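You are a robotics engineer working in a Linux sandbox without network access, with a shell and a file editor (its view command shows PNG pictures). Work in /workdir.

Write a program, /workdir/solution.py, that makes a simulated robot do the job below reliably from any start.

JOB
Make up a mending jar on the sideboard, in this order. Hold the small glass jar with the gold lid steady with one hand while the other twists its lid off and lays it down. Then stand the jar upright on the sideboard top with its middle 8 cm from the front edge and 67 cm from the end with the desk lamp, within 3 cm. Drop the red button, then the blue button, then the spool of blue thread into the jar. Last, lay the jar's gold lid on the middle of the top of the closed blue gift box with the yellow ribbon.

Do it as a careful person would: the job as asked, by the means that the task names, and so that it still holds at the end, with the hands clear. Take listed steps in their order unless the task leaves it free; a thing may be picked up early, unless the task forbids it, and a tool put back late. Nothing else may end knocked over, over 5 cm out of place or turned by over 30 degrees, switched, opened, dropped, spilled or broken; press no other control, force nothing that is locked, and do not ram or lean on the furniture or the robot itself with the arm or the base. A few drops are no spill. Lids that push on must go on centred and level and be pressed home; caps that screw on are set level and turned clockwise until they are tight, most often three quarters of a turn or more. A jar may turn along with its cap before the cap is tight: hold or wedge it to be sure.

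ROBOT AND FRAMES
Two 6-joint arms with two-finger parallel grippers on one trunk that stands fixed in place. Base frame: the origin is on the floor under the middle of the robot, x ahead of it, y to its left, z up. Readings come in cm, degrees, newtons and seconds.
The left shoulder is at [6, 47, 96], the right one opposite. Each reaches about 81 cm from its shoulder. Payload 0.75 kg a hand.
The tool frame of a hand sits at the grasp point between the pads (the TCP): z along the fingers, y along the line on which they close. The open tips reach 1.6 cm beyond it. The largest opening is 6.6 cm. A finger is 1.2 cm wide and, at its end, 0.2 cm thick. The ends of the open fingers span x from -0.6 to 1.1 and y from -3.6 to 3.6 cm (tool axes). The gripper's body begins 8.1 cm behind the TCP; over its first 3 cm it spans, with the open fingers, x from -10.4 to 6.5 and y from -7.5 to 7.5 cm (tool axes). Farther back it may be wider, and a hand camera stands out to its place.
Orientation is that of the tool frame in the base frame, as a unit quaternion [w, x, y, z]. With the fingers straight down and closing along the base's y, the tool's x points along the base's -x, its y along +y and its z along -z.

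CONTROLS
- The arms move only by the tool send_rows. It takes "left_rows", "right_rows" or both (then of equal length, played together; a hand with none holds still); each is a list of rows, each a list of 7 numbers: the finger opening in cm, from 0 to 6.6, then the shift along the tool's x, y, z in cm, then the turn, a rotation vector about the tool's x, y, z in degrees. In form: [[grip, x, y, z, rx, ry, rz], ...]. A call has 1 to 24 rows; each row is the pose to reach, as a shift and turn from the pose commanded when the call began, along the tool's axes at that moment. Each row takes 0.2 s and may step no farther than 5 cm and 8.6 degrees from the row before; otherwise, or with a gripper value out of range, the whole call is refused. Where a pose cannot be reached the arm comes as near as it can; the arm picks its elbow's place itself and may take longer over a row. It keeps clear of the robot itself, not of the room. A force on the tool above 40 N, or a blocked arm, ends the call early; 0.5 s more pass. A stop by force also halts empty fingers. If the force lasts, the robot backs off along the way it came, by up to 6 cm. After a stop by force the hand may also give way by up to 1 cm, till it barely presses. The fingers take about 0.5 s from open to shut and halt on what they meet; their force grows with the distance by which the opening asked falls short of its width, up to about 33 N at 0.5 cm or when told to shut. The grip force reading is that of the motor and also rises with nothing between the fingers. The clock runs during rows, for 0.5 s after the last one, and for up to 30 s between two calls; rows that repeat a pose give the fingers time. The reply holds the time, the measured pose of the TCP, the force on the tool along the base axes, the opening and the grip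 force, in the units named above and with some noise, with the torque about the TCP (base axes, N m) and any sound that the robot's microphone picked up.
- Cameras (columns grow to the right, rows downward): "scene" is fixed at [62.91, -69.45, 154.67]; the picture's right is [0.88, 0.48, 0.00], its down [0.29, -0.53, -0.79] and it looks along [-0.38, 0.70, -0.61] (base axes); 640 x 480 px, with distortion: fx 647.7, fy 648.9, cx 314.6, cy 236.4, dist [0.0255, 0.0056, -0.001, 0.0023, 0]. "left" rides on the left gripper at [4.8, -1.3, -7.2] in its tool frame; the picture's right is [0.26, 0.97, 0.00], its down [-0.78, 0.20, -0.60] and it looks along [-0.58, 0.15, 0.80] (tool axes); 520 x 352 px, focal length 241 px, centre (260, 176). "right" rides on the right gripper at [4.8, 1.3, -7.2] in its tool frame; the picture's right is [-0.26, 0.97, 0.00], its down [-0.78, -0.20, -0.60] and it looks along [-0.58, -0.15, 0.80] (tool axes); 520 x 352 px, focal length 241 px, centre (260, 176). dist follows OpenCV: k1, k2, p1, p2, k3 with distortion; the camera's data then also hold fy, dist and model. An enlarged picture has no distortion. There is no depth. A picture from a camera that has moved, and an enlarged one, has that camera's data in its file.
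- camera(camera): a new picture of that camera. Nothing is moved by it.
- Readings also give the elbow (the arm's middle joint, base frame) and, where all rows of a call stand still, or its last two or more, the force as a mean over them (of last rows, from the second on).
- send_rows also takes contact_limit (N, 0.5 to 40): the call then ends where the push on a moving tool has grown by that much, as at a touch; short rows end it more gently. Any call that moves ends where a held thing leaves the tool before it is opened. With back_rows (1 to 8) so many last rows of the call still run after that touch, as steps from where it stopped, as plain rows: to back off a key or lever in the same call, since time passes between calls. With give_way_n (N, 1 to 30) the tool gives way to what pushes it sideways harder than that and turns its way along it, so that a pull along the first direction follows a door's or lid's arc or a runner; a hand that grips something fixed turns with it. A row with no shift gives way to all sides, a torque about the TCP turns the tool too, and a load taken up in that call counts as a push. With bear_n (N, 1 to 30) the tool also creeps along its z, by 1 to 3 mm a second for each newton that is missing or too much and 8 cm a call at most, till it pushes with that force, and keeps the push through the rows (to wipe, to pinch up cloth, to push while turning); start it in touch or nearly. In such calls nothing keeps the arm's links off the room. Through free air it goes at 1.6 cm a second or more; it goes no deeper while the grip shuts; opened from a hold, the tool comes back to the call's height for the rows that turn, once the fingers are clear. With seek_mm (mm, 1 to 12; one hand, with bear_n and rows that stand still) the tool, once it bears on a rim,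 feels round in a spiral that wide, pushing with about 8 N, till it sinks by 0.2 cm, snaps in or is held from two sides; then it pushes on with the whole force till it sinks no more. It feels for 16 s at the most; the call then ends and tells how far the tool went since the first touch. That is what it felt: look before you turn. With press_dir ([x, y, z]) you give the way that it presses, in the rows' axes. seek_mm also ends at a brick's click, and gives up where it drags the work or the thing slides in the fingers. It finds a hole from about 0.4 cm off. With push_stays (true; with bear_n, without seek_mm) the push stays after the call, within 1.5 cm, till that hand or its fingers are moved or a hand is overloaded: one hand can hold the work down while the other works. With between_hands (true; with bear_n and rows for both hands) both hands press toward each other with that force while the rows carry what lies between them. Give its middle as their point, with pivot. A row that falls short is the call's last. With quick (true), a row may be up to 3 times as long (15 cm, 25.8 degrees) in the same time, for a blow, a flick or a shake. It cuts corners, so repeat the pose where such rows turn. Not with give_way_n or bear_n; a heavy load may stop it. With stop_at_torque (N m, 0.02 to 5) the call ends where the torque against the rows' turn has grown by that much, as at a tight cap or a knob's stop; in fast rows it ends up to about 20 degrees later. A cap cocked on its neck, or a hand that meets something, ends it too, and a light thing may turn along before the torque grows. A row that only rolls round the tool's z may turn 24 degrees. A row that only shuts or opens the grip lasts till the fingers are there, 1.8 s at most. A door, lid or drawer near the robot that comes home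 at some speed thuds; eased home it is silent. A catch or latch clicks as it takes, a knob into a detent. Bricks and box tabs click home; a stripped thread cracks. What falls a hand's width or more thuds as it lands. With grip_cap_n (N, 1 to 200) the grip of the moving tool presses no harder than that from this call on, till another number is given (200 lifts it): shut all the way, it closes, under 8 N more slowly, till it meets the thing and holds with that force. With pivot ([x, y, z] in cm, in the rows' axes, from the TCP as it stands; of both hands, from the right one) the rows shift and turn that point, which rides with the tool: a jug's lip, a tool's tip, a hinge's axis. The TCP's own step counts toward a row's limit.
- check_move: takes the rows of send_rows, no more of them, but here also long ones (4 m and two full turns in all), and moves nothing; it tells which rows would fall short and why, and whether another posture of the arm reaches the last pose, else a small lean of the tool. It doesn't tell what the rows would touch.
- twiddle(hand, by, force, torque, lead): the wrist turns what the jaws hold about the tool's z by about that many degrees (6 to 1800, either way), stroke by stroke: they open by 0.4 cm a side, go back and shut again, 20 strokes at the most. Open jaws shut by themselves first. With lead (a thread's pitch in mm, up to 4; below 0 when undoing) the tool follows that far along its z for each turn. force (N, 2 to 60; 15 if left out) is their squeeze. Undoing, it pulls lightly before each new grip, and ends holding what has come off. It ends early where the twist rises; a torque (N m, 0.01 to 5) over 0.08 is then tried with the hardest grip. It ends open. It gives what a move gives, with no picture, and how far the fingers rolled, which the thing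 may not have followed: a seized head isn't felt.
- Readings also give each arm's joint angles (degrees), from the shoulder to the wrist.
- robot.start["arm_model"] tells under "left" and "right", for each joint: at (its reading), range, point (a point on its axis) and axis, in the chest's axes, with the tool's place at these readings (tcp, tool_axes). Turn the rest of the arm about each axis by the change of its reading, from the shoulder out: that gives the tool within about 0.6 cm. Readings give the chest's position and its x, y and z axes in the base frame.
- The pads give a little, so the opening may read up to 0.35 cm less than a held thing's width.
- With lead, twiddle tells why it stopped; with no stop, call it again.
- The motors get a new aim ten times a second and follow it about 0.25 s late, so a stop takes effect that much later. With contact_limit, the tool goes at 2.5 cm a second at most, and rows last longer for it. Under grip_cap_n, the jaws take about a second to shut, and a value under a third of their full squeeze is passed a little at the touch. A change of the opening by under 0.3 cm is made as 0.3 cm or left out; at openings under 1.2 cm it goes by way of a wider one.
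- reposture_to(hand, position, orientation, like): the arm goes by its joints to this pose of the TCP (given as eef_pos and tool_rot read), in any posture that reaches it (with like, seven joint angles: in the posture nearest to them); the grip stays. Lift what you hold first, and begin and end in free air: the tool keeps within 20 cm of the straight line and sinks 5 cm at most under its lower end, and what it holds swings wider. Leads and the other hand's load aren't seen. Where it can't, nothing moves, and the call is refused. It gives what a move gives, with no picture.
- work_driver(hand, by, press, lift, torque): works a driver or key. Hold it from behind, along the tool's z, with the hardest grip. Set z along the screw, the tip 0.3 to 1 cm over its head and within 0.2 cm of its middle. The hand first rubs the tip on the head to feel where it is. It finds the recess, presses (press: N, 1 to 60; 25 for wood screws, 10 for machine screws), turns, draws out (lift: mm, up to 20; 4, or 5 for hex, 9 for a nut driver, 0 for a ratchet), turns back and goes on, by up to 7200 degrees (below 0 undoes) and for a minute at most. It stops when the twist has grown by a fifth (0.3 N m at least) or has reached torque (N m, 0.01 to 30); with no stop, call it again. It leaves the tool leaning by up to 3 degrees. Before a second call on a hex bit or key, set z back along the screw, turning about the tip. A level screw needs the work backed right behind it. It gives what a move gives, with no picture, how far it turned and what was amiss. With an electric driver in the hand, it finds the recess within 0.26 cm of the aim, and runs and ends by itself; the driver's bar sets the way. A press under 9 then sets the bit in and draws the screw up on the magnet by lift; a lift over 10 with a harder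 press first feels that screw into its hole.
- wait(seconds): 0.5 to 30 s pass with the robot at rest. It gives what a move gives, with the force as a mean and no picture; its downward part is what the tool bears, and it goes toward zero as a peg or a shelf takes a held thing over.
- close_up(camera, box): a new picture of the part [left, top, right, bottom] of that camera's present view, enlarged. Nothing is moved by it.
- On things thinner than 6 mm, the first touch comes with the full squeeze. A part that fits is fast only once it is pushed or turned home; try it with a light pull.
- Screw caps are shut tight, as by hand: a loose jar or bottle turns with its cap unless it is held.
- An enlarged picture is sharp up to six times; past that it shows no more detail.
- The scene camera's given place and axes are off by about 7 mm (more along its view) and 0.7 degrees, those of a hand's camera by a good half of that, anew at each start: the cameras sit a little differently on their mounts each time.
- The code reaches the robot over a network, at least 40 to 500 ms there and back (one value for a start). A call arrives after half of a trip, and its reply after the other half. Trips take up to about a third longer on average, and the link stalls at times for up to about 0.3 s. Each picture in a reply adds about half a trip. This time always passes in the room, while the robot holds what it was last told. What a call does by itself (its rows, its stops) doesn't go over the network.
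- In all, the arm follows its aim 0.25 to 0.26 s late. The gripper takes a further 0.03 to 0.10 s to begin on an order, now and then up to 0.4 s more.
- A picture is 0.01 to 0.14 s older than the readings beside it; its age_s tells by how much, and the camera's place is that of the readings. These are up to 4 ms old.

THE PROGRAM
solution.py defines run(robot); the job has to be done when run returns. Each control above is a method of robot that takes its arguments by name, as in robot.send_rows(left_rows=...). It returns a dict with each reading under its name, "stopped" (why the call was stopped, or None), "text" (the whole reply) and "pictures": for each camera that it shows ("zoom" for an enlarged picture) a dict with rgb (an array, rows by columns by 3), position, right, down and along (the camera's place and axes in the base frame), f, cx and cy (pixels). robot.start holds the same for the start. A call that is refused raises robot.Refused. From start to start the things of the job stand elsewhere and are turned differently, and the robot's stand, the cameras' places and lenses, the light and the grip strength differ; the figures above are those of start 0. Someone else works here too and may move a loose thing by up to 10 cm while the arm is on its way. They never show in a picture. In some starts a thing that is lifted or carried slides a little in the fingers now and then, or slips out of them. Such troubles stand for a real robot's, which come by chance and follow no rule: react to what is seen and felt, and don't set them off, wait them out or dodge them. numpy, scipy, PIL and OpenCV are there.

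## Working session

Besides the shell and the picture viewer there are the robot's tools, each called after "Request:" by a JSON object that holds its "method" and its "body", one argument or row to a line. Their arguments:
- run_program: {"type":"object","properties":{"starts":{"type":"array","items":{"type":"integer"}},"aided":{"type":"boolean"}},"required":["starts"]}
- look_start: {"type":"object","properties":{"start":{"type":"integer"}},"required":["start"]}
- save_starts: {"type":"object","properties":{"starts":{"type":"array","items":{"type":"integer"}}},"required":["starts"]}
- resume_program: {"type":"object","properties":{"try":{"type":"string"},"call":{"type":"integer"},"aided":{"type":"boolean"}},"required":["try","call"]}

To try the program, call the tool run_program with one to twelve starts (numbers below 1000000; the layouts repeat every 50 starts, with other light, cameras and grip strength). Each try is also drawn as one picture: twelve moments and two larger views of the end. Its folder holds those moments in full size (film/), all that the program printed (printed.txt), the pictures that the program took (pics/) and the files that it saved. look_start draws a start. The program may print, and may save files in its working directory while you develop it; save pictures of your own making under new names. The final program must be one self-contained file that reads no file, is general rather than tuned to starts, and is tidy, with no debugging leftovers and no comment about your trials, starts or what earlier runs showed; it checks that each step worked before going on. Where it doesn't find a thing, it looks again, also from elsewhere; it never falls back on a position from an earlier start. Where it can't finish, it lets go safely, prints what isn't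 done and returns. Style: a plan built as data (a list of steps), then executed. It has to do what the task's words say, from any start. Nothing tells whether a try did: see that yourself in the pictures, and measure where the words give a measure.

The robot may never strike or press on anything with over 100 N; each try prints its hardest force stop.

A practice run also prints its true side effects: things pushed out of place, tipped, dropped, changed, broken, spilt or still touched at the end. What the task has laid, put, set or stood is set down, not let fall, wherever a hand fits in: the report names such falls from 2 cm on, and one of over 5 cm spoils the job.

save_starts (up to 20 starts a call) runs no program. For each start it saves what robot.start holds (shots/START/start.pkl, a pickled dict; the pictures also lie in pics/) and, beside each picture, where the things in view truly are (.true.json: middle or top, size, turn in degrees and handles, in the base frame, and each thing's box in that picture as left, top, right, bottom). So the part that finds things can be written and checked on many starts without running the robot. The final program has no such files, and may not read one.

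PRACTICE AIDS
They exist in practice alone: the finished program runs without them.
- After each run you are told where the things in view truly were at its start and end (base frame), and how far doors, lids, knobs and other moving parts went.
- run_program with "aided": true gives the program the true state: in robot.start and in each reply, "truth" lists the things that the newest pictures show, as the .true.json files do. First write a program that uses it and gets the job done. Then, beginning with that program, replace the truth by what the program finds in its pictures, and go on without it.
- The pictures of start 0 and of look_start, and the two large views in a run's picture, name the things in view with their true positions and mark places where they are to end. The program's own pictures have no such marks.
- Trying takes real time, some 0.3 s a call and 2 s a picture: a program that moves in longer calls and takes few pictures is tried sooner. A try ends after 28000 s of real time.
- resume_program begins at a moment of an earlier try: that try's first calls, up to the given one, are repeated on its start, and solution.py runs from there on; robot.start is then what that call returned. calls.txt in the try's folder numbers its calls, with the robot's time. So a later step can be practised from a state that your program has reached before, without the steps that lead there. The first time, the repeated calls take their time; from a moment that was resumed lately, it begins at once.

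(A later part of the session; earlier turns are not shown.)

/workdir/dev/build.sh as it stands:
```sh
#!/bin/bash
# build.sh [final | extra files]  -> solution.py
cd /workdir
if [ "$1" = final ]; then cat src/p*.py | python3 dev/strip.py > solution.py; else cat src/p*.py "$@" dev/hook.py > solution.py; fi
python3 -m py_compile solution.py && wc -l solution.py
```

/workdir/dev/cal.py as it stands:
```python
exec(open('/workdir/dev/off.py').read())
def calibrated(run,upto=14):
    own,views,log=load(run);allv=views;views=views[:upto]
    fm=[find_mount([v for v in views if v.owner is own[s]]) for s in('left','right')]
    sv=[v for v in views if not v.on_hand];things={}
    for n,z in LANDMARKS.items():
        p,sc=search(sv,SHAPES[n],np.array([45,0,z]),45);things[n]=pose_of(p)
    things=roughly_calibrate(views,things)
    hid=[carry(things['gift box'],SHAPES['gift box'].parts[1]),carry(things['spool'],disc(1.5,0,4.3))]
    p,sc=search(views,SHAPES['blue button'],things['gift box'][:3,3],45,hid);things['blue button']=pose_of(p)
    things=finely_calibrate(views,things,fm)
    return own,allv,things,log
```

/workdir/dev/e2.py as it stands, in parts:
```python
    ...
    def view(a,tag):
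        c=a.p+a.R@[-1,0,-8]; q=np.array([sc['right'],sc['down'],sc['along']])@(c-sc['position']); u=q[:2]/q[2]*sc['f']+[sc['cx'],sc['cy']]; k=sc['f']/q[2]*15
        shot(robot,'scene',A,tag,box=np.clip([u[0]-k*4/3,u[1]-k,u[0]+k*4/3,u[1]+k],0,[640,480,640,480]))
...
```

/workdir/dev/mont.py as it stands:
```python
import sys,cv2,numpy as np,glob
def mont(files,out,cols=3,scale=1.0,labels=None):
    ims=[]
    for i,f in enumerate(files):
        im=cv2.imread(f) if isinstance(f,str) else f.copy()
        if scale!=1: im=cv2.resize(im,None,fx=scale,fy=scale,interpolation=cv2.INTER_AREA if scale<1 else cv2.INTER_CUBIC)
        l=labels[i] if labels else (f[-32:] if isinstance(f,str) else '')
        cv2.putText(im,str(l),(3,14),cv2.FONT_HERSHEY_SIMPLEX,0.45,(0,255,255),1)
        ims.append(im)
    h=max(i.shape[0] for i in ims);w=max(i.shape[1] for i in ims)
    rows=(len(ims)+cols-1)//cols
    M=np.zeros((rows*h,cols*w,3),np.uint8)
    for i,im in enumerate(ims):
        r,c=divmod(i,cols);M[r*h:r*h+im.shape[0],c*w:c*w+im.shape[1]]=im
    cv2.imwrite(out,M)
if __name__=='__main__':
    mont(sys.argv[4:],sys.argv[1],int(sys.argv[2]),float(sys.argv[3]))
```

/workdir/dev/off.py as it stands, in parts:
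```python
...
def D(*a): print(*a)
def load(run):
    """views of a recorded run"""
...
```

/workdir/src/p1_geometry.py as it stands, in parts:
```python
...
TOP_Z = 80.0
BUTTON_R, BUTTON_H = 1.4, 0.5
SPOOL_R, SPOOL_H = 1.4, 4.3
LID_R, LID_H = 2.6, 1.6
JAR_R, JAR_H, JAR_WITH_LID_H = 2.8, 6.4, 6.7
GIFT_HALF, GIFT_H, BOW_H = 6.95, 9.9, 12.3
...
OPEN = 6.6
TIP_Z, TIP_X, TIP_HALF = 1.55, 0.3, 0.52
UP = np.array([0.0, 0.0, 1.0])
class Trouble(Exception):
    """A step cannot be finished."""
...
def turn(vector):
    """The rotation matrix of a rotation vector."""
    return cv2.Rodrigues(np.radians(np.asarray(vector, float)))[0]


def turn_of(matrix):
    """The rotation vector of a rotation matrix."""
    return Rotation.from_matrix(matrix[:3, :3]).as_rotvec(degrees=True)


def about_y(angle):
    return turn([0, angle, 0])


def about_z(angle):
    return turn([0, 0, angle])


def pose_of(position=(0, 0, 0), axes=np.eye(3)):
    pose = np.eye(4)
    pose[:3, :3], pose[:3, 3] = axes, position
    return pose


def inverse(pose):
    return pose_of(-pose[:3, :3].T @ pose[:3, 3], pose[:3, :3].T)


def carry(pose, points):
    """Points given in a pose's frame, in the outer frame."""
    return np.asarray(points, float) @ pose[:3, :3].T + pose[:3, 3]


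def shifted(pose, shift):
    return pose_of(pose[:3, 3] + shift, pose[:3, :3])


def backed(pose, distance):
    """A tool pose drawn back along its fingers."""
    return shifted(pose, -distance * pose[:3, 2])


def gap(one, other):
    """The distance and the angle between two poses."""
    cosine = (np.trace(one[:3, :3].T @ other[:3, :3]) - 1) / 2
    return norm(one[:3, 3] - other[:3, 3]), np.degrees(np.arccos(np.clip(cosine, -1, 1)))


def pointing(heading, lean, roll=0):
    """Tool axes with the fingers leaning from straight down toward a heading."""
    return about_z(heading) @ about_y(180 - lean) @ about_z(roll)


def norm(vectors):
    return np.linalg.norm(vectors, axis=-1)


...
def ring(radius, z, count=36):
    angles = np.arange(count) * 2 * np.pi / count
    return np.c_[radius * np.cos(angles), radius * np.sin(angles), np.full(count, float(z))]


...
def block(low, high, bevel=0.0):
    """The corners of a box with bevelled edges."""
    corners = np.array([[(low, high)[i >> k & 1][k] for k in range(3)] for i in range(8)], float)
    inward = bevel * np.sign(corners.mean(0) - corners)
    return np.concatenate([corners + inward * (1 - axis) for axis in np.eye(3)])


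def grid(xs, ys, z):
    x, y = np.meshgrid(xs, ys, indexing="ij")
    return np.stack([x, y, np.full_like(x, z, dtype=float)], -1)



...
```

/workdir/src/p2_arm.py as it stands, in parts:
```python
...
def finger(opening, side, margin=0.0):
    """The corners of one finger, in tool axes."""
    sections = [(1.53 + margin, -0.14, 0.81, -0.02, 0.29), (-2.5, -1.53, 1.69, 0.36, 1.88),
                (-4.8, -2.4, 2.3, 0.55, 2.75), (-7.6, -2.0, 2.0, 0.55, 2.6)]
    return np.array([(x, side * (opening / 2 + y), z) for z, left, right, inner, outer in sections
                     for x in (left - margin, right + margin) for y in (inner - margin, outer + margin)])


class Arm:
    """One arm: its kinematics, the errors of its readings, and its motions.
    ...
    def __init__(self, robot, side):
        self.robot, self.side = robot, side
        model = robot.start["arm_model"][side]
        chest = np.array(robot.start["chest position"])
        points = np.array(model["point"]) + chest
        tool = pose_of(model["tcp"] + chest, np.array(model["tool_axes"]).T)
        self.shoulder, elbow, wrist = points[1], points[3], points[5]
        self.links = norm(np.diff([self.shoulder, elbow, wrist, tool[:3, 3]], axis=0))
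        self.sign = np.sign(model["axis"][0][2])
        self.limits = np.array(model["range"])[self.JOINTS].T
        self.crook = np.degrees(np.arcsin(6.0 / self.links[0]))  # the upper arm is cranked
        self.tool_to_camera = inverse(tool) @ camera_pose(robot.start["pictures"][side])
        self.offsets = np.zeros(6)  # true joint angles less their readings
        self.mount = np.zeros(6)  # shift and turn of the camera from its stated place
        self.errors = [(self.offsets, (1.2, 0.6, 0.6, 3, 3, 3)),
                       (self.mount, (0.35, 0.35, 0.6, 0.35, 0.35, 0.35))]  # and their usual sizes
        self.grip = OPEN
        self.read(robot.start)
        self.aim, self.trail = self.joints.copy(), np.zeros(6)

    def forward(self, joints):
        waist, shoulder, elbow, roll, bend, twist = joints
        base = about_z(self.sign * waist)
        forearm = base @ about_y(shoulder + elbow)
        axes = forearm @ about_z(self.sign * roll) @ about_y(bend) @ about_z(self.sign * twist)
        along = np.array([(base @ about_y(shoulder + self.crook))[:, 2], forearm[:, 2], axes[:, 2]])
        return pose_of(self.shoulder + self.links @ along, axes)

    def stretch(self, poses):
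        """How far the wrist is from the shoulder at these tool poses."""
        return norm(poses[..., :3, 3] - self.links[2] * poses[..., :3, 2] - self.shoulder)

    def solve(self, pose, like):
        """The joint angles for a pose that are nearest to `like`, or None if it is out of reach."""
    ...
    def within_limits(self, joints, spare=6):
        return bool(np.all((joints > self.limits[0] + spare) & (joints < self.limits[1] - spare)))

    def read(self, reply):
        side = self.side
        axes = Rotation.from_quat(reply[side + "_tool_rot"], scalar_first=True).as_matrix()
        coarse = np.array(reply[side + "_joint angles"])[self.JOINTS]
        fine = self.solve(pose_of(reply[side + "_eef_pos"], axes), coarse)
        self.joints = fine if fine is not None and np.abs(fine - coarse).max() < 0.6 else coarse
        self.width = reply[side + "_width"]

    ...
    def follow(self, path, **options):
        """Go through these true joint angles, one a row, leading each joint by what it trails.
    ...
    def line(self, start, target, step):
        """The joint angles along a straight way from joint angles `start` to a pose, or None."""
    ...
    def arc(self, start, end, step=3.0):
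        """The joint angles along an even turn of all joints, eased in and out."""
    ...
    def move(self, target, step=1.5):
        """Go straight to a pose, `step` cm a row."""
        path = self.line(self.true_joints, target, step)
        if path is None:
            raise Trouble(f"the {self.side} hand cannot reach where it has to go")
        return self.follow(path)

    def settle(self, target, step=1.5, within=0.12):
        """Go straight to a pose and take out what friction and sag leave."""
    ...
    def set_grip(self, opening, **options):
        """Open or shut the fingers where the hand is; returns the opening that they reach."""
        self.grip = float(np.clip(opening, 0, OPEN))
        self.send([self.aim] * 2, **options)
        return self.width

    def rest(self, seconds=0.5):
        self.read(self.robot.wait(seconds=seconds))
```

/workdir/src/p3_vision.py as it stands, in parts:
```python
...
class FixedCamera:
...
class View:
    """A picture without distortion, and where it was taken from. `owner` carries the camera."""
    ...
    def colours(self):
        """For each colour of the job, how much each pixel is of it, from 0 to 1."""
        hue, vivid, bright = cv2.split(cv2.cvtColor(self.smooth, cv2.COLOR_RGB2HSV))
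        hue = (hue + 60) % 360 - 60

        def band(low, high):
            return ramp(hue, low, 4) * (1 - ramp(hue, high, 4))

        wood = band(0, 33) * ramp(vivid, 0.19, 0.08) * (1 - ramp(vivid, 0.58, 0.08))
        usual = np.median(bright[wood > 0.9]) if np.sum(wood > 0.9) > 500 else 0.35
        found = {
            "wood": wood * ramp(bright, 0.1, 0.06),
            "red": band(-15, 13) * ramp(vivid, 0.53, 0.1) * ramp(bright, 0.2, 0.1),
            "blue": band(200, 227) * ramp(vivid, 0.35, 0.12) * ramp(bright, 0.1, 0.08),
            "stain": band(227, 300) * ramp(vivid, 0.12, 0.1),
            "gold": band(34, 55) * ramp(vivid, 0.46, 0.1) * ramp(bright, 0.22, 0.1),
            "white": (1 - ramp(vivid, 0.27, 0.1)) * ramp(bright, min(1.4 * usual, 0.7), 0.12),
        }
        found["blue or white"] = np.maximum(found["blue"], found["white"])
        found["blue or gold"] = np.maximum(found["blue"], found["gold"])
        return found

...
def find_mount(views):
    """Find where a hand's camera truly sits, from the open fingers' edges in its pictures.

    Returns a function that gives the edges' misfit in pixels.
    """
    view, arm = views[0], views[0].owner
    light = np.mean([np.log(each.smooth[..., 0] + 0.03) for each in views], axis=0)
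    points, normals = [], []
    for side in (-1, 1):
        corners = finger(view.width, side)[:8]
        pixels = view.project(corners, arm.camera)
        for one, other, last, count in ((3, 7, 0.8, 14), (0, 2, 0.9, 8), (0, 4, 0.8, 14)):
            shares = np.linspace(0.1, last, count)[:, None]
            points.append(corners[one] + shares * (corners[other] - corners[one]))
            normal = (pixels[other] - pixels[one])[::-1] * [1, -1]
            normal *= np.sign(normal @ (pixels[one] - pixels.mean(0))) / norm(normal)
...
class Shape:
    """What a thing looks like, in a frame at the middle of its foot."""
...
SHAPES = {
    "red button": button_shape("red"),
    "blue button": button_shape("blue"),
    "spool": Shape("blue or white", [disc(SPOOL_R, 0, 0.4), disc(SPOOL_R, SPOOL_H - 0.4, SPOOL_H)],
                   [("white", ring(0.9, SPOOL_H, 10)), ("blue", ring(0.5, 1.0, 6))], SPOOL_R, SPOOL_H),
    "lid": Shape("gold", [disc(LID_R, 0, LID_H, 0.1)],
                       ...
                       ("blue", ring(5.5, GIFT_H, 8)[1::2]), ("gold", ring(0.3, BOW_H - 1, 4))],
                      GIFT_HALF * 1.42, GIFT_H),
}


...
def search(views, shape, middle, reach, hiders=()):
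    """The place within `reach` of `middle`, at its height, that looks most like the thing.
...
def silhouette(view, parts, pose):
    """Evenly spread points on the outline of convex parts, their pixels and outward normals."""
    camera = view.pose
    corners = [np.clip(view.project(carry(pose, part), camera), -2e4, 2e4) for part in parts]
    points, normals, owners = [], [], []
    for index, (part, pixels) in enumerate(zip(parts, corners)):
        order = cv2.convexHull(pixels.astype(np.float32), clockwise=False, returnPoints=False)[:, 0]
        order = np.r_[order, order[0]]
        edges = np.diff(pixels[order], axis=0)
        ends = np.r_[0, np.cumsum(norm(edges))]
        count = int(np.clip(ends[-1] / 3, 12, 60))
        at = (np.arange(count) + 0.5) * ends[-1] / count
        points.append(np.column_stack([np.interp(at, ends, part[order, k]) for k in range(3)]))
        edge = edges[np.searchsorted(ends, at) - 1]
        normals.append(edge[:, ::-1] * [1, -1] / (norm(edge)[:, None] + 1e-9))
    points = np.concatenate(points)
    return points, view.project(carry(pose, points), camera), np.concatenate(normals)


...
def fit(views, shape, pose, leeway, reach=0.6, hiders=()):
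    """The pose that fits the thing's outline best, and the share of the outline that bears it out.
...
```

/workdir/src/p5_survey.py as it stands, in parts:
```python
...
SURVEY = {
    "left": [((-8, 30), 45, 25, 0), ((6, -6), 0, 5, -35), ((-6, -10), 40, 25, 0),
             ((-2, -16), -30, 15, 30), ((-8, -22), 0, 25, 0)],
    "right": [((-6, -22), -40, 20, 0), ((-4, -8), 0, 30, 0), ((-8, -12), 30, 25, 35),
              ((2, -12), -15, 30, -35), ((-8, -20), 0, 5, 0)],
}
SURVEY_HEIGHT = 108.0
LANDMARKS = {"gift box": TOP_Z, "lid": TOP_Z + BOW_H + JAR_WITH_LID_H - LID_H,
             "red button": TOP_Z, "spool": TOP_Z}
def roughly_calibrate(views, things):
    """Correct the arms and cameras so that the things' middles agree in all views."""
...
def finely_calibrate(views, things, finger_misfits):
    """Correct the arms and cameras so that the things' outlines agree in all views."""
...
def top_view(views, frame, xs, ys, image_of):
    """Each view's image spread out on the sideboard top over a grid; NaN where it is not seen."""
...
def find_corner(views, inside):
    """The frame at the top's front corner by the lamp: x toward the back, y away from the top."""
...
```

View /workdir/dev/m1.png

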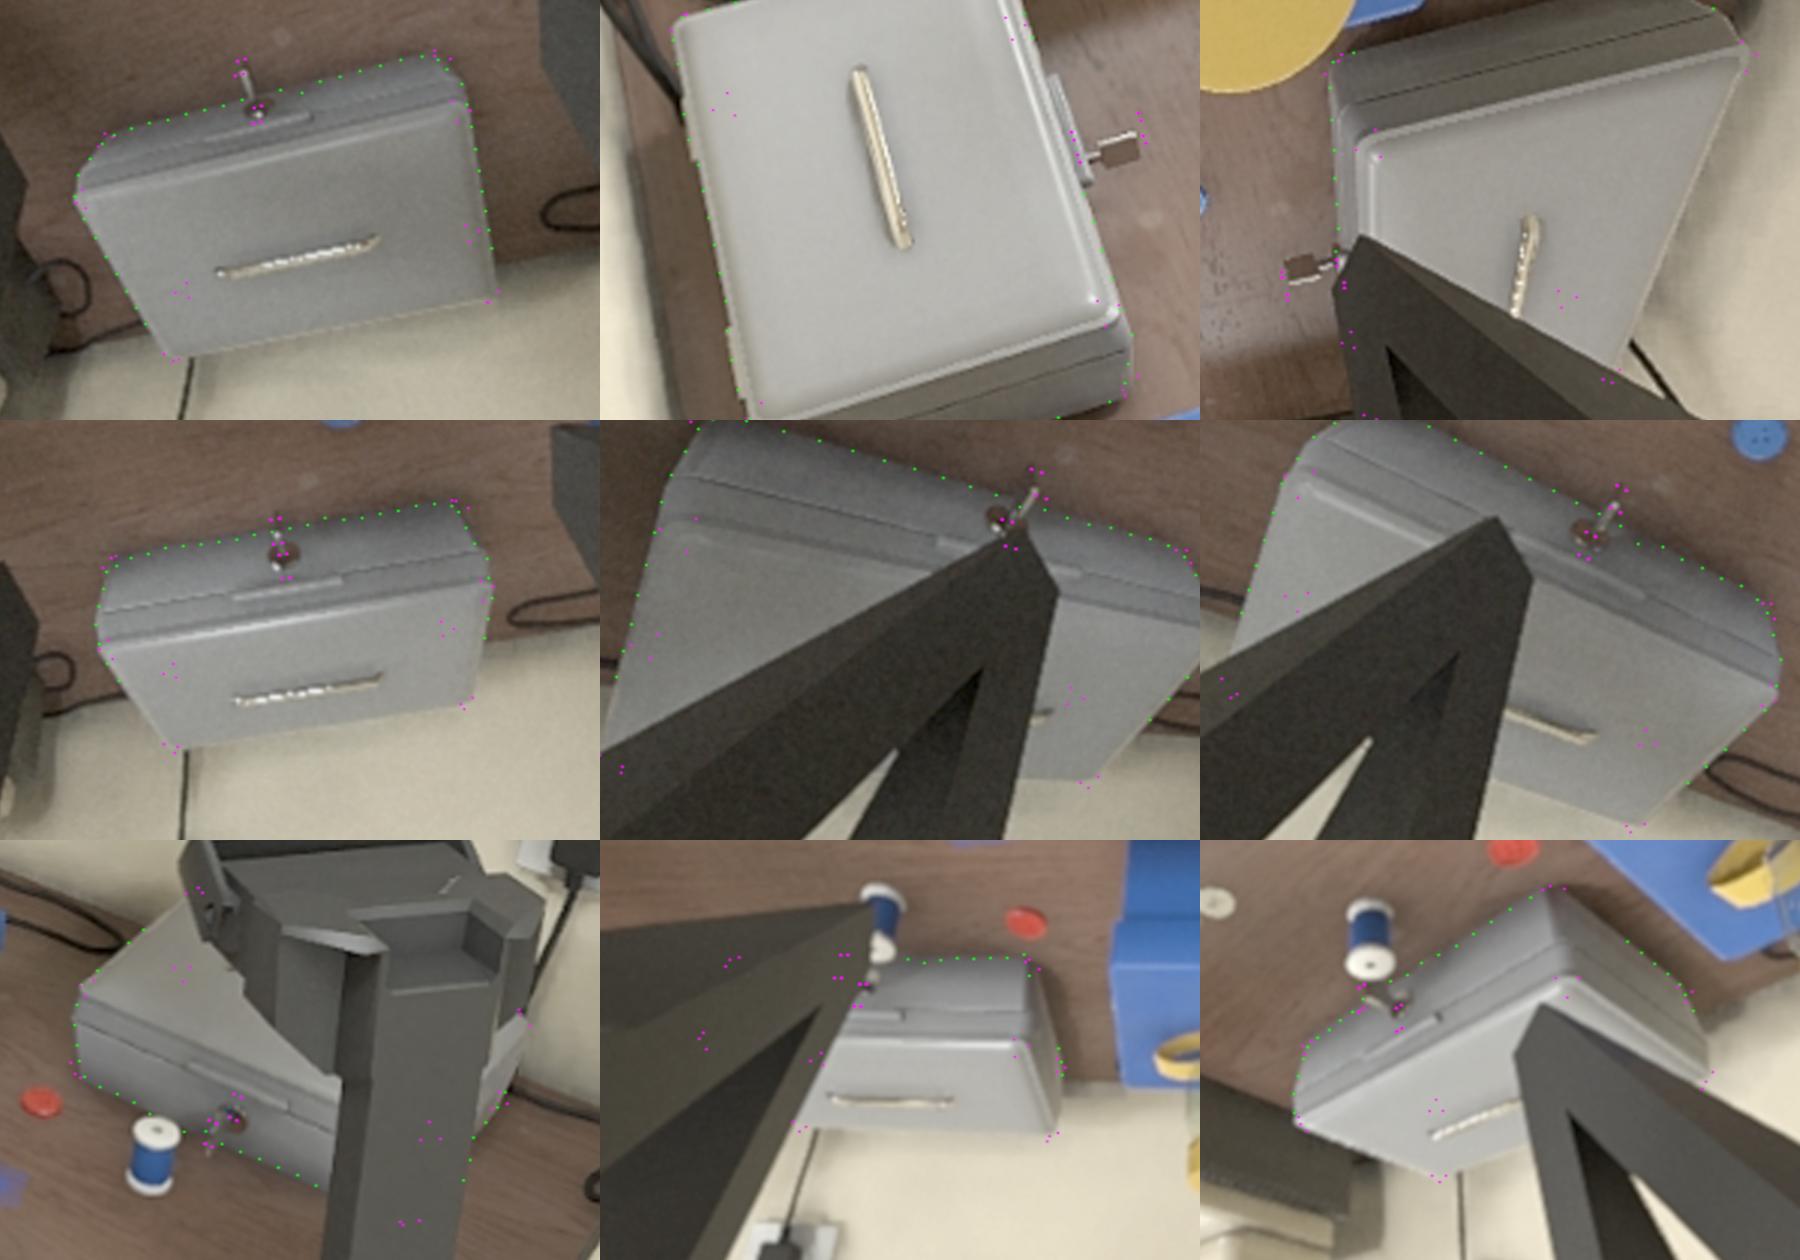

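```bash
cd /workdir
python3 - <<'E'
p=open('src/p3_vision.py').read()
p=p.replace('''        found["blue or gold"] =''','''        found["no wood"] = 1 - found["wood"]
        found["bare"] = np.maximum(found["wood"], found["stain"])
        found["blue or gold"] =''')
p=p.replace('''                      GIFT_HALF * 1.42, GIFT_H),
''','''                      GIFT_HALF * 1.42, GIFT_H),
    "cash box": Shape("no wood", [block((-8.3, -12.35, 0), (8.3, 12.35, 8.25), 0.85)], [], 15.0, 8.25),
''')
p=p.replace("    points, normals, owners = [], [], []","    points, normals = [], []").replace("for index, (part, pixels) in enumerate(zip(parts, corners)):","for part, pixels in zip(parts, corners):")
open('src/p3_vision.py','w').write(p)
p=open('src/p2_arm.py').read()
p=p.replace('''        self.grip = OPEN
''','''        self.grip = OPEN
        self.holds, self.held_at = None, np.eye(4)  # the name of a held thing, its pose in tool axes
''',1)
p=p.replace('''    def read(self, reply):''','''    def posture(self, pose):
        """Comfortable joint angles for a pose, or None."""
        for like in (0.5 * self.true_joints, np.zeros(6)):
            joints = self.solve(pose, like)
            if joints is not None and self.within_limits(joints):
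                return joints
        return None

    def drawn_in(self, pose, stretch=56.0):
        """A pose brought toward the shoulder, at its height, till it is in easy reach."""
        while self.stretch(pose) > stretch:
            pose = shifted(pose, 0.01 * (self.shoulder - pose[:3, 3]) * [1, 1, 0])
        return pose

    def heading_to(self, point):
        return np.degrees(np.arctan2(*(point - self.shoulder)[1::-1]))

    def read(self, reply):''')
open('src/p2_arm.py','w').write(p)
E
cat > src/p4_room.py <<'E'


# ---------------------------------------------------------------- keeping clear

@dataclass
class Solid:
    """A box, or a cylinder about z, between two corners given in a frame."""
    frame: np.ndarray
    low: tuple
    high: tuple
    round: bool = False

    def distance(self, points):
        low, high = np.array(self.low), np.array(self.high)
        local = np.abs(carry(inverse(self.frame), points) - (low + high) / 2)
        half = (high - low) / 2
        if self.round:
            beyond = np.stack([norm(local[..., :2]) - half[0], local[..., 2] - half[2]], axis=-1)
        else:
            beyond = local - half
        return norm(np.maximum(beyond, 0)) + np.minimum(beyond.max(-1), 0)

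    def skin(self, spacing):
        """Points spread over its faces."""
        if self.round:
            heights = np.linspace(self.low[2], self.high[2], int(self.high[2] / spacing) + 2)
            return carry(self.frame, np.concatenate([ring(self.high[0], z, 12) for z in heights]))
        axes = [np.linspace(a, b, int((b - a) / spacing) + 2) for a, b in zip(self.low, self.high)]
        points = np.stack(np.meshgrid(*axes), axis=-1).reshape(-1, 3)
        return carry(self.frame, points[np.any((points == self.low) | (points == self.high), axis=1)])


CYLINDERS = {"red button": (BUTTON_R, BUTTON_H), "blue button": (BUTTON_R, BUTTON_H),
             "spool": (SPOOL_R, SPOOL_H), "lid": (LID_R, LID_H), "jar": (JAR_R, JAR_H)}
BOXES = {
    "gift box": [((-6.55, -6.55, 0), (6.55, 6.55, 7.1)), ((-0.8, -4.7, GIFT_H), (0.8, 4.7, BOW_H)),
                 ((-GIFT_HALF, -GIFT_HALF, 7.1), (GIFT_HALF, GIFT_HALF, GIFT_H))],
    "cash box": [((-8.2, -12.2, 0), (8.2, 12.2, 8.2)), ((-0.8, -5.5, 8.2), (0.8, 5.5, 9.4)),
                 ((-12.0, -0.3, 2.6), (-8.2, 0.3, 4.7)), ((-8.9, -3.2, 5.4), (-8.2, 3.2, 6.8))],
    "till": [((-16.5, -17, 0), (16.5, 17, 15)), ((-2, -17, 15), (16.5, 17, 21))],
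    "corner": [((0, -22, 0), (42, 0, 50)), ((42, -140, -80), (60, 0, 100))],  # lamp and wall
}
ROBOT_PLATE = Solid(np.eye(4), (-30, -65, 70), (20, 65, 83.5))


def solids_of(name, pose):
    if name in CYLINDERS:
        radius, height = CYLINDERS[name]
        return [Solid(pose, (-radius, -radius, 0), (radius, radius, height), round=True)]
    return [Solid(pose, low, high) for low, high in BOXES[name]]


def body_solids(arm, pose):
    """A gripper's rail, wrist and two cameras."""
    return [Solid(pose, (-2.7, -7.5, -10.7), (2.2, 7.5, -8.1)),
            Solid(pose, (-2.5, -2.5, -23), (2.5, 2.5, -10.7)),
            Solid(pose @ arm.tool_to_camera, (-0.8, -0.8, -1.6), (0.8, 0.8, 0)),
            Solid(pose @ pose_of((-8.45, 0, -10.5), about_y(25)), (-2.3, -2.5, -2.6), (2.3, 2.5, 0))]


def finger_slices(opening):
    """The corners of cuts through both fingers, from the tips back."""
    slices = []
    for side in (-1, 1):
        sections = finger(opening, side).reshape(-1, 4, 3)
        slices.append([one + share * (other - one) for one, other in zip(sections, sections[1:])
                       for share in (0, 0.2, 0.45, 0.7)])
    return np.array(slices)


def hand_solids(arm):
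    """A hand where it is now."""
    cuts = finger_slices(arm.width)
    pieces = [side[k:k + 3].reshape(-1, 3) for side in cuts for k in range(0, len(side) - 1, 2)]
    return body_solids(arm, arm.pose) + [Solid(arm.pose, each.min(0), each.max(0)) for each in pieces]


def hand_points(arm, opening):
    """Points spread over a hand and what it holds, in tool axes."""
    cuts = finger_slices(opening)
    solids = body_solids(arm, np.eye(4)) + (solids_of(arm.holds, arm.held_at) if arm.holds else [])
    return np.concatenate([cuts.reshape(-1, 3), cuts[:, :, 1::2].mean(2).reshape(-1, 3)]
                          + [solid.skin(1.8) for solid in solids])


def clearance(poses, points, solids):
    """For each tool pose, how far the points stay from the solids, and the hand from the top."""
    poses = np.array(poses)
    placed = points @ poses[:, :3, :3].transpose(0, 2, 1) + poses[:, None, :3, 3]
    least = np.minimum(placed[:, points[:, 2] < -3.5, 2].min(1) - TOP_Z, 5.0)
    for solid in solids:
        near = solid.distance(poses[:, :3, 3] - 9 * poses[:, :3, 2]) < 21
        if near.any():
            least[near] = np.minimum(least[near], solid.distance(placed[near]).min(1))
    return least
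E
cat >> src/p5_survey.py <<'E'


def bare_map(views, corner):
    """Places on the top, in the corner's frame, and how surely each has been seen to be bare."""
    xs, ys = np.arange(-2, 44, MAP_STEP), np.arange(-140, 0, MAP_STEP)
    layers = np.nan_to_num(top_view(views, corner, xs, ys, lambda view: view.colours["bare"]))
    return grid(xs, ys, 0), np.sort(layers, axis=0)[-3:].mean(0).astype(np.float32)


def find_footprint(places, bare, depth, width, sides):
    """The middle of a covered patch of that size with bare wood before it and at its `sides`."""
    rows, columns, rim = (round(size / MAP_STEP) for size in (depth, width, 1.5))
    pattern = np.zeros((rows + 2 * rim, columns + 2 * rim), np.float32)
    pattern[rim:-rim, rim:-rim] = -2.0 / (rows * columns)
    pattern[:rim, rim:-rim] = 1.0 / (rim * columns)
    for side in sides:
        pattern[rim:-rim, slice(-rim, None) if side > 0 else slice(rim)] = 1.0 / (rim * rows * len(sides))
    score = cv2.filter2D(bare, -1, pattern, borderType=cv2.BORDER_CONSTANT) / 2
    return places[np.unravel_index(score.argmax(), score.shape)], score.max()
E
sed -i 's/^SURVEY_HEIGHT = 108.0/SURVEY_HEIGHT = 108.0\nMAP_STEP = 0.25/' src/p5_survey.py
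cat > src/p6_job.py <<'E'


# ---------------------------------------------------------------- what the robot knows and can do

class Workplace:
    """The robot, and what it has seen of the sideboard."""

    def __init__(self, robot):
        self.robot = robot
        self.left, self.right = Arm(robot, "left"), Arm(robot, "right")
        self.scene = FixedCamera()
        self.things = {}  # by name, the pose of the middle of its foot
        self.places = self.bare = None  # the map of the top

    def look(self, owner):
        name = "scene" if owner is self.scene else owner.side
        if owner is not self.scene:
            owner.rest()
        return View(self.robot.camera(camera=name)["pictures"][name], owner)

    def other(self, arm):
        return self.right if arm is self.left else self.left

    def obstacles(self, arm, but=()):
        """All that a hand has to keep clear of."""
        other = self.other(arm)
        solids = [ROBOT_PLATE] + hand_solids(other)
        if other.holds and other.holds not in but:
            solids += solids_of(other.holds, other.pose @ other.held_at)
        if "corner" not in self.things:
            return solids + [Solid(np.eye(4), (22, -90, 0), (90, 90, TOP_Z + 22))]
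        return solids + [solid for name, pose in self.things.items() if name not in but
                         for solid in solids_of(name, pose)]

    def ways(self, arm, target):
        """Ways to a pose, as lists of joint angles, from the most direct to the highest."""
        start, end = arm.true_joints, arm.posture(target)
        if end is None:
            return
        straight = arm.line(start, target, 2.5)
        if straight and gap(arm.pose, target)[0] < 30 and np.abs(np.diff([start] + straight, axis=0)).max() < 9:
            yield straight
        yield arm.arc(start, end)
        for level in TOP_Z + np.array([14, 19, 24, 30, 36]):
            high = [arm.drawn_in(shifted(pose, UP * max(level - pose[2, 3], 0)), max(57, arm.stretch(pose)))
                    for pose in (arm.pose, target)]
            up, down = arm.line(start, high[0], 2.5), arm.line(end, high[1], 2.5)
            if up and down:
                yield up + arm.arc(up[-1], down[-1]) + down[-2::-1] + [end]

    def travel(self, arm, target, but=()):
        """Take a hand through free air to a pose."""
        points, solids = hand_points(arm, max(arm.width, arm.grip)), self.obstacles(arm, but)
        lowest = (lambda poses: np.min([carry(pose, points)[:, 2] for pose in poses], axis=1) - TOP_Z)
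        options = []
        for way in self.ways(arm, target):
            poses = [arm.pose] + [arm.forward(joints) for joints in way]
            room = np.minimum(clearance(poses, points, solids), lowest(poses))
            along = np.r_[0, np.cumsum([sum(gap(*pair) * np.array([1, 0.2])) for pair in zip(poses, poses[1:])])]
            wanted = np.minimum(2.5, np.minimum(room[0] + 0.1 * along, room[-1] + 0.1 * (along[-1] - along)))
            options.append((np.min(room - wanted), way, room.min() - min(room[0], room[-1], 0.8)))
            if options[-1][0] > -0.3:
                break
        spare, way, worst = max(options, key=lambda option: option[0], default=(0, None, -1))
        D('travel', arm.side, target[:3, 3], len(options), round(spare, 1), round(worst, 1), way and way[-1].round())
        if worst < -0.3:
            raise Trouble(f"the {arm.side} hand finds no free way")
        if not arm.follow(way):
            raise Trouble(f"the {arm.side} hand was stopped on its way")

    def park(self, arm):
        heading = 55 * arm.sign
        self.travel(arm, pose_of(arm.shoulder + about_z(heading) @ [18, 0, 18], pointing(heading, 0)))

    def view_of(self, arm, spot, swing, lean, roll, height=SURVEY_HEIGHT):
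        """Take a hand's camera to where it sees a spot clear of the fingers, and look."""
        axes = pointing(arm.heading_to(spot) + swing, lean, roll)
        camera = pose_of(axes=axes) @ arm.camera
        sight = camera[:3, :3] @ [0, -0.33, 1]
        position = spot + sight * (height + camera[2, 3] - spot[2]) / sight[2] - camera[:3, 3]
        self.travel(arm, arm.drawn_in(pose_of(position, axes)))
        return self.look(arm)

    def hiders(self, name):
        """The blue things that parts of could be taken for the blue button."""
        return [carry(self.things[other], np.concatenate(SHAPES[other].parts))
                for other in ("gift box", "spool") if name == "blue button" and other in self.things]

    def survey(self):
        """Calibrate both arms and find the sideboard's corner and all that stands on the top."""
        arms = self.left, self.right
        views = [View(self.robot.start["pictures"][name], owner)
                 for name, owner in (("left", self.left), ("right", self.right), ("scene", self.scene))]
        for arm in arms:
            out = (arm.pose[:3, 3] - arm.shoulder) * [1, 1, 0]
            arm.move(shifted(arm.pose, out * (16 / norm(out) - 1) + UP), 3)
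            self.park(arm)
        views.append(self.look(self.scene))
        ahead = np.array([45.0, 0.0, TOP_Z])
        middle, score = search(views[2:], SHAPES["gift box"], ahead, 45)
        if score < 0.5:
            middle = ahead
        for arm in arms:
            views += [self.view_of(arm, middle + (*spot, 0), *posture) for spot, *posture in SURVEY[arm.side]]
            self.park(arm)
        finger_misfits = [find_mount([view for view in views if view.owner is arm]) for arm in arms]
        things = {}
        for name, height in LANDMARKS.items():
            for some in (views[2:4], views):
                place, score = search(some, SHAPES[name], np.r_[middle[:2], height], 45)
                if score > 0.6:
                    things[name] = pose_of(place)
                    break
        self.things = roughly_calibrate(views, things)
        for name in ("gift box", "lid", "spool", "red button", "blue button"):
            place, score = search(views, SHAPES[name], np.r_[middle[:2], LANDMARKS.get(name, TOP_Z)], 45,
                                  self.hiders(name))
            D(name, place, round(score, 1))
            if score < 1.2:
                raise Trouble(f"the {name} is nowhere to be seen")
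            self.things[name] = pose_of(place)
        self.things = finely_calibrate(views, self.things, finger_misfits)
        D('calib', self.left.offsets, self.left.mount, self.right.offsets, self.right.mount)
        self.things["jar"] = shifted(self.things["lid"], UP * (LID_H - JAR_WITH_LID_H))
        corner, clear = find_corner(views, self.things["gift box"][:3, 3])
        if clear < 0.1:
            raise Trouble("the sideboard's edges are not to be seen")
        self.things["corner"] = corner
        self.places, self.bare = bare_map(views, corner)
        for name, size, sides in (("cash box", (16.2, 24.2), (-1, 1)), ("till", (33, 34), (1,))):
            place, score = find_footprint(self.places, self.bare, *size, sides)
            D(name, score)
            if score > 0.45:
                self.things[name] = corner @ pose_of(place)
        if "cash box" in self.things:
            self.things["cash box"], _ = fit(views, SHAPES["cash box"], self.things["cash box"],
                                             (1, 1, 0, 0, 0, 2), 1.5)
        D({name: (pose[:3, 3], turn_of(pose)[2].round(1)) for name, pose in self.things.items()}, clear)
E
cat > dev/e6.py <<'E'


def run(robot):
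    w = Workplace(robot); L, R = w.left, w.right
    w.survey()
    jar = w.things['jar']; front = w.things['corner'][0, 3]
    def side_grasp(jar, heading):
        axes = pointing(heading, 85, 180)
        return pose_of(jar[:3, 3] + 2.6 * UP - 0.3 * axes[:, 2], axes)
    for i, (back, up) in enumerate(((5, 5), (3.5, 2))):
        t = shifted(backed(side_grasp(w.things['jar'], 0), back), up * UP)
        if i == 0: w.travel(L, t)
        L.settle(t); v = w.look(L)
        lid, sup = fit([v], SHAPES['lid'], w.things['lid'], (.5, .5, .5, 0, 0, 0))
        D('lid', lid[:3, 3], sup, L.pose[:3, 3] - t[:3, 3]); w.things['lid'] = lid
        w.things['jar'] = shifted(lid, UP * (LID_H - JAR_WITH_LID_H))
    g = side_grasp(w.things['jar'], 0)
    L.settle(backed(g, 2.5), 1); D(L.settle(g, .7), L.pose[:3, 3] - g[:3, 3]); w.look(L)
    before = L.pose
    D('width', L.set_grip(0)); L.holds, L.held_at = 'jar', inverse(before) @ w.things.pop('jar'); w.things.pop('lid')
    L.move(shifted(L.pose, 3 * UP), .7); D(L.pose[:3, 3] - before[:3, 3]); w.look(L); w.look(w.scene)
    P = pose_of((front + 5, -12, 95), about_z(-30)) @ inverse(L.held_at)
    w.travel(L, P); L.settle(P); w.look(L)
    lid = L.pose @ L.held_at @ pose_of(UP * (JAR_WITH_LID_H - LID_H))
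    h = R.heading_to(lid[:3, 3])
    def top(lid):
        tilt = turn(np.degrees(np.cross(UP, lid[:3, 2])))
        return pose_of(lid[:3, 3] + lid[:3, 2] * (TIP_Z + .25), tilt @ pointing(h, 0))
    for i, back in enumerate((6, 2.5)):
        t = backed(top(lid), back)
        if i == 0: w.travel(R, t)
        R.settle(t); v = w.look(R)
        new, sup = fit([v], SHAPES['lid'], lid, (.7, .7, .7, 2, 2, 0), 1.0)
        D('lid', new[:3, 3] - lid[:3, 3], turn_of(new @ inverse(lid)), sup); lid = new
    D(R.settle(top(lid), .7)); w.look(R); w.look(L); w.look(w.scene)
    D('width', R.set_grip(0), len(robot.log))
    r = robot.twiddle(hand='right', by=-720, force=30, torque=1.5, lead=-3); D(r['text'])
    R.read(r); R.aim, R.trail = R.joints.copy(), np.zeros(6); R.grip = 0 if R.width < 5.4 else 6.6
    w.look(R); w.look(L)
    R.move(backed(R.pose, 3), .5); w.look(R); w.look(L); w.look(w.scene)
E
dev/build.sh dev/e6.py
```

```text
1064 solution.py
```

Request:
{"method": "run_program", "body": {
  "starts": [0],
  "aided": true
}}

```text
start 0: the program ran to its end; ended at 104 s after 69 calls; force stops 0; side effects: none; picture: runs/009_start0/film.png
truly, at the start (base frame, cm): small honey jar middle [50.0, 13.0, 95.5], turned -90.0 degrees; coat button middle [35.6, -0.2, 80.2], turned 148.0 degrees; jar small top [50.0, 13.0, 92.7], turned -90.0 degrees; coat button middle [41.6, -7.3, 80.2], turned 0.0 degrees; thread spool middle [45.6, -16.4, 82.1], turned 152.0 degrees; small honey jar lid middle [50.0, 13.0, 98.2], turned -90.0 degrees; gift box lid middle [50.0, 13.0, 89.7], turned -90.0 degrees; fifty pence till key middle [46.0, -46.4, 93.4], slid to -0.0 (shut 0.0, open 0.4); one pound fifty till key middle [46.0, -52.0, 93.4],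 slid to -0.0 (shut 0.0, open 0.4); twenty pence till key middle [46.0, -40.8, 93.4], slid to -0.0 (shut 0.0, open 0.4); clear till key middle [46.0, -57.6, 93.4], slid to -0.0 (shut 0.0, open 0.4); cash till key middle [46.0, -63.2, 93.4], slid to -0.0 (shut 0.0, open 0.4); shop till middle [53.0, -52.0, 90.2], turned -90.0 degrees; till drawer middle [47.6, -52.0, 83.2], slid to 0.0 (shut 0.0, open 15.0); gift box middle [50.0, 13.0, 84.8], turned -90.0 degrees; coin middle [39.0, -28.0, 80.1], turned -90.0 degrees
truly, at the end (base frame, cm): small honey jar middle [47.6, 6.5, 93.2], turned -103.0 degrees; sideboard top top [54.8, -4.0, 80.0], turned -90.0 degrees; coat button middle [35.6, -0.2, 80.2], turned 148.0 degrees; jar small top [47.6, 6.5, 90.4], turned -103.0 degrees; coat button middle [41.6, -7.3, 80.2], turned 0.0 degrees; thread spool middle [45.6, -16.4, 82.1], turned 152.0 degrees; small honey jar lid middle [47.6, 6.6, 96.0], turned -103.0 degrees; gift box lid middle [50.0, 13.0, 89.7], turned -90.0 degrees; gift box middle [50.0, 13.0, 84.8], turned -90.0 degrees; cash box key middle [53.9, -13.1, 83.6], turned to 0.0 degrees (shut 0.0, open 90.0); coin middle [41.0, -16.0, 80.1], turned -90.0 degrees; cash box lid middle [62.8, -13.0, 87.6], turned to -0.0 degrees (shut 0.0, open 105.0); coin middle [39.0, -20.0, 80.1], turned -90.0 degrees; cash box middle [63.0, -13.0, 82.6], turned -90.0 degrees; coin middle [41.0, -24.0, 80.1], turned -90.0 degrees; coin middle [39.0, -28.0, 80.1], turned -90.0 degrees
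truly, parts that move: fifty pence till key slides from 0 (shut) to 4 (open) mm: -0 at the start, -0 to -0 on the way, -0 at the end; one pound fifty till key slides from 0 (shut) to 4 (open) mm: -0 at the start, -0 to -0 on the way, -0 at the end; twenty pence till key slides from 0 (shut) to 4 (open) mm: -0 at the start, -0 to -0 on the way, -0 at the end; clear till key slides from 0 (shut) to 4 (open) mm: -0 at the start, -0 to -0 on the way, -0 at the end; cash till key slides from 0 (shut) to 4 (open) mm: -0 at the start, -0 to -0 on the way, -0 at the end; till drawer slides from 0 (shut) to 150 (open) mm: 0 at the start, 0 to 0 on the way, 0 at the end; cash box key turns from 0 (shut) to 90 (open) degrees: 0 at the start, 0 to 0 on the way, 0 at the end; cash box lid turns from 0 (shut) to 105 (open) degrees: -0 at the start, -0 to -0 on the way, -0 at the end
Traceback (most recent call last):
  File "solution.py", line 1058, in run
    _run(rec)
    ~~~~^^^^^
  File "solution.py", line 1013, in run
    w.travel(L, P); L.settle(P); w.look(L)
    ~~~~~~~~^^^^^^
  File "solution.py", line 921, in travel
    raise Trouble(f"the {arm.side} hand was stopped on its way")
<run_path>.Trouble: the left hand was stopped on its way
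```

```bash
cd /workdir; grep -v '^ ' runs/009_start0/dbg.txt; tail -8 runs/009_start0/calls.txt | cut -c1-300; python3 dev/mont.py dev/m1.png 3 .8 $(ls runs/009_start0/pics/*.png | tail -5) $(ls runs/009_start0/film/*.png | tail -1); python3 -c "
import pickle
st,log=pickle.load(open('runs/009_start0/rec.pkl','rb'));print(log[-1][2]['text'][:900])"
```

```text
travel left [ 16.31  32.26 113.97] 1 2.5 4.2 [ 55. -31. 103.   0. 108.   0.]
travel right [ 16.31 -32.26 113.97] 1 2.5 4.2 [ 55. -31. 103.   0. 108.   0.]
travel left [ 27.79  28.84 108.  ] 1 1.8 3.5 [ 57. -14. 105. -25.  94. 100.]
travel left [ 41.76  15.53 108.  ] 1 1.7 3.4 [42. 21. 57. -0. 97. 40.]
travel left [ 21.87   6.53 108.  ] 1 1.4 3.1 [ 79.   8.  79. -24.  85.  73.]
travel left [ 45.9   16.66 108.  ] 1 0.7 2.4 [ 33.  22.  57.  10.  90. -73.]
travel left [ 27.93  11.55 108.  ] 1 1.6 3.3 [59. -5. 96. -2. 65.  4.]
travel left [ 16.31  32.26 113.97] 1 1.6 3.3 [ 55. -31. 103.   0. 108.   0.]
travel right [ 25.76  -5.95 108.  ] 1 1.8 3.5 [ 72.  13.  72. -18.  87.  65.]
travel right [ 28.3  -12.44 108.  ] 1 1.3 3.0 [ 58.  -9. 101.  -3.  58.   6.]
travel right [ 34.24 -14.33 108.  ] 1 1.0 2.7 [ 42.   1.  88.  18.  72. -10.]
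travel right [ 31.77 -13.38 108.  ] 1 0.8 2.5 [ 58.  -5.  97. -14.  61.  -5.]
travel right [ 35.32  -9.78 108.  ] 1 0.3 2.0 [52. 21. 58. -0. 97.  2.]
travel right [ 16.31 -32.26 113.97] 1 2.1 3.8 [ 55. -31. 103.   0. 108.   0.]
gift box [50.13 13.9  80.  ] 7.9
lid [49.72 14.13 97.4 ] 8.9
spool [ 45.52 -15.77  80.  ] 8.6
red button [35.47  0.58 80.  ] 10.7
blue button [41.57 -6.52 80.  ] 11.1
calib [ 0.15  0.39  0.04 -2.47  3.6  -2.26] [ 0.16  0.03 -0.26 -0.21 -0.4  -0.37] [ 0.59  0.12 -0.11  0.75  0.31  0.04] [-0.03  0.05  0.    0.04  0.04  0.13]
cash box 0.6927881
till 0.6801426
{'gift box': (array([49.14, 13.64, 80.  ]), np.float64(0.9)), 'lid': (array([49.15, 13.66, 97.24]), np.float64(0.0)), 'red button': (array([34.84,  0.26, 80.  ]), np.float64(0.0)), 'spool': (array([ 45.09, -15.82,  80.  ]), np.float64(0.0)), 'blue button': (array([40.98, -6.78, 80.  ]), np.float64(0.0)), 'jar': (array([49.15, 13.66, 92.14]), np.float64(0.0)), 'corner': (array([32.59, 65.86, 80.  ]), np.float64(0.5)), 'cash box': (array([ 62.5 , -12.19,  80.  ]), np.float64(0.6)), 'till': (array([ 71.3 , -15.56,  80.  ]), np.float64(0.5))} 0.3615463783969101
travel left [ 43.87  13.66 100.21] 1 0.1 1.8 [  62.   20.  113. -106.   66.  -45.]
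lid [48.63 13.51 97.46] 0.6666666666666666 [-0.11  0.04  0.02]
lid [49.06 13.49 97.35] 0.7333333333333334 [0.11 0.02 0.21]
True [ 0.01 -0.05  0.26]
width 5.36
[-0.04  0.13  2.31]
travel left [ 37.29 -11.92  97.92] 1 -0.2 1.5 [  74.   42.   77. -112.   48.  -54.]
STOP 69 send_rows stopped in row 6 (left hand): the held thing left the tool; the commanded pose is now the measured one
Traceback (most recent call last):
<run_path>.Trouble: the left hand was stopped on its way

cpu 11 calls 69
62 96.3 s wait
63 96.4 s camera
64 98.3 s send_rows
65 100.0 s send_rows
66 101.1 s wait
67 101.3 s camera
68 101.5 s camera
69 104.2 s send_rows
time_s: 104.2
left_eef_pos: [42.85, 0.39, 97.42]
left_tool_rot: [0.118, 0.749, -0.082, 0.647]
left_force: [-1.4, 2.1, -0.3]
left_ft_torque: [0.03, -0.05, -0.05]
left_width: 0.0
left_gripper_force: 25.7
left_joint angles: [66.4, 31.8, 0.0, 95.7, -110.5, 54.0, -44.6]
left_elbow: [14.41, 27.91, 118.32]
right_eef_pos: [15.89, -32.91, 114.13]
right_tool_rot: [0.009, -0.463, 0.886, -0.005]
right_force: [2.1, 1.2, 4.9]
right_ft_torque: [-0.29, 0.22, 0.0]
right_width: 6.59
right_gripper_force: 0.0
right_joint angles: [56.1, -33.0, 0.0, 104.2, -1.1, 108.3, 0.4]
right_elbow: [-0.3, -56.39, 124.42]
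left joints allow a turn about the tool's z of: [130.0, -220.0]
chest position: [-0.01, -0.0, 95.97]
chest axes: [[1.0, 0.0, 0.0], [0.0, 1.0, 0.0], [0.0, 0.0, 1.0]]
stopped in row 6 (left hand): the held thing left the tool; the commanded pose is now the measured one
```

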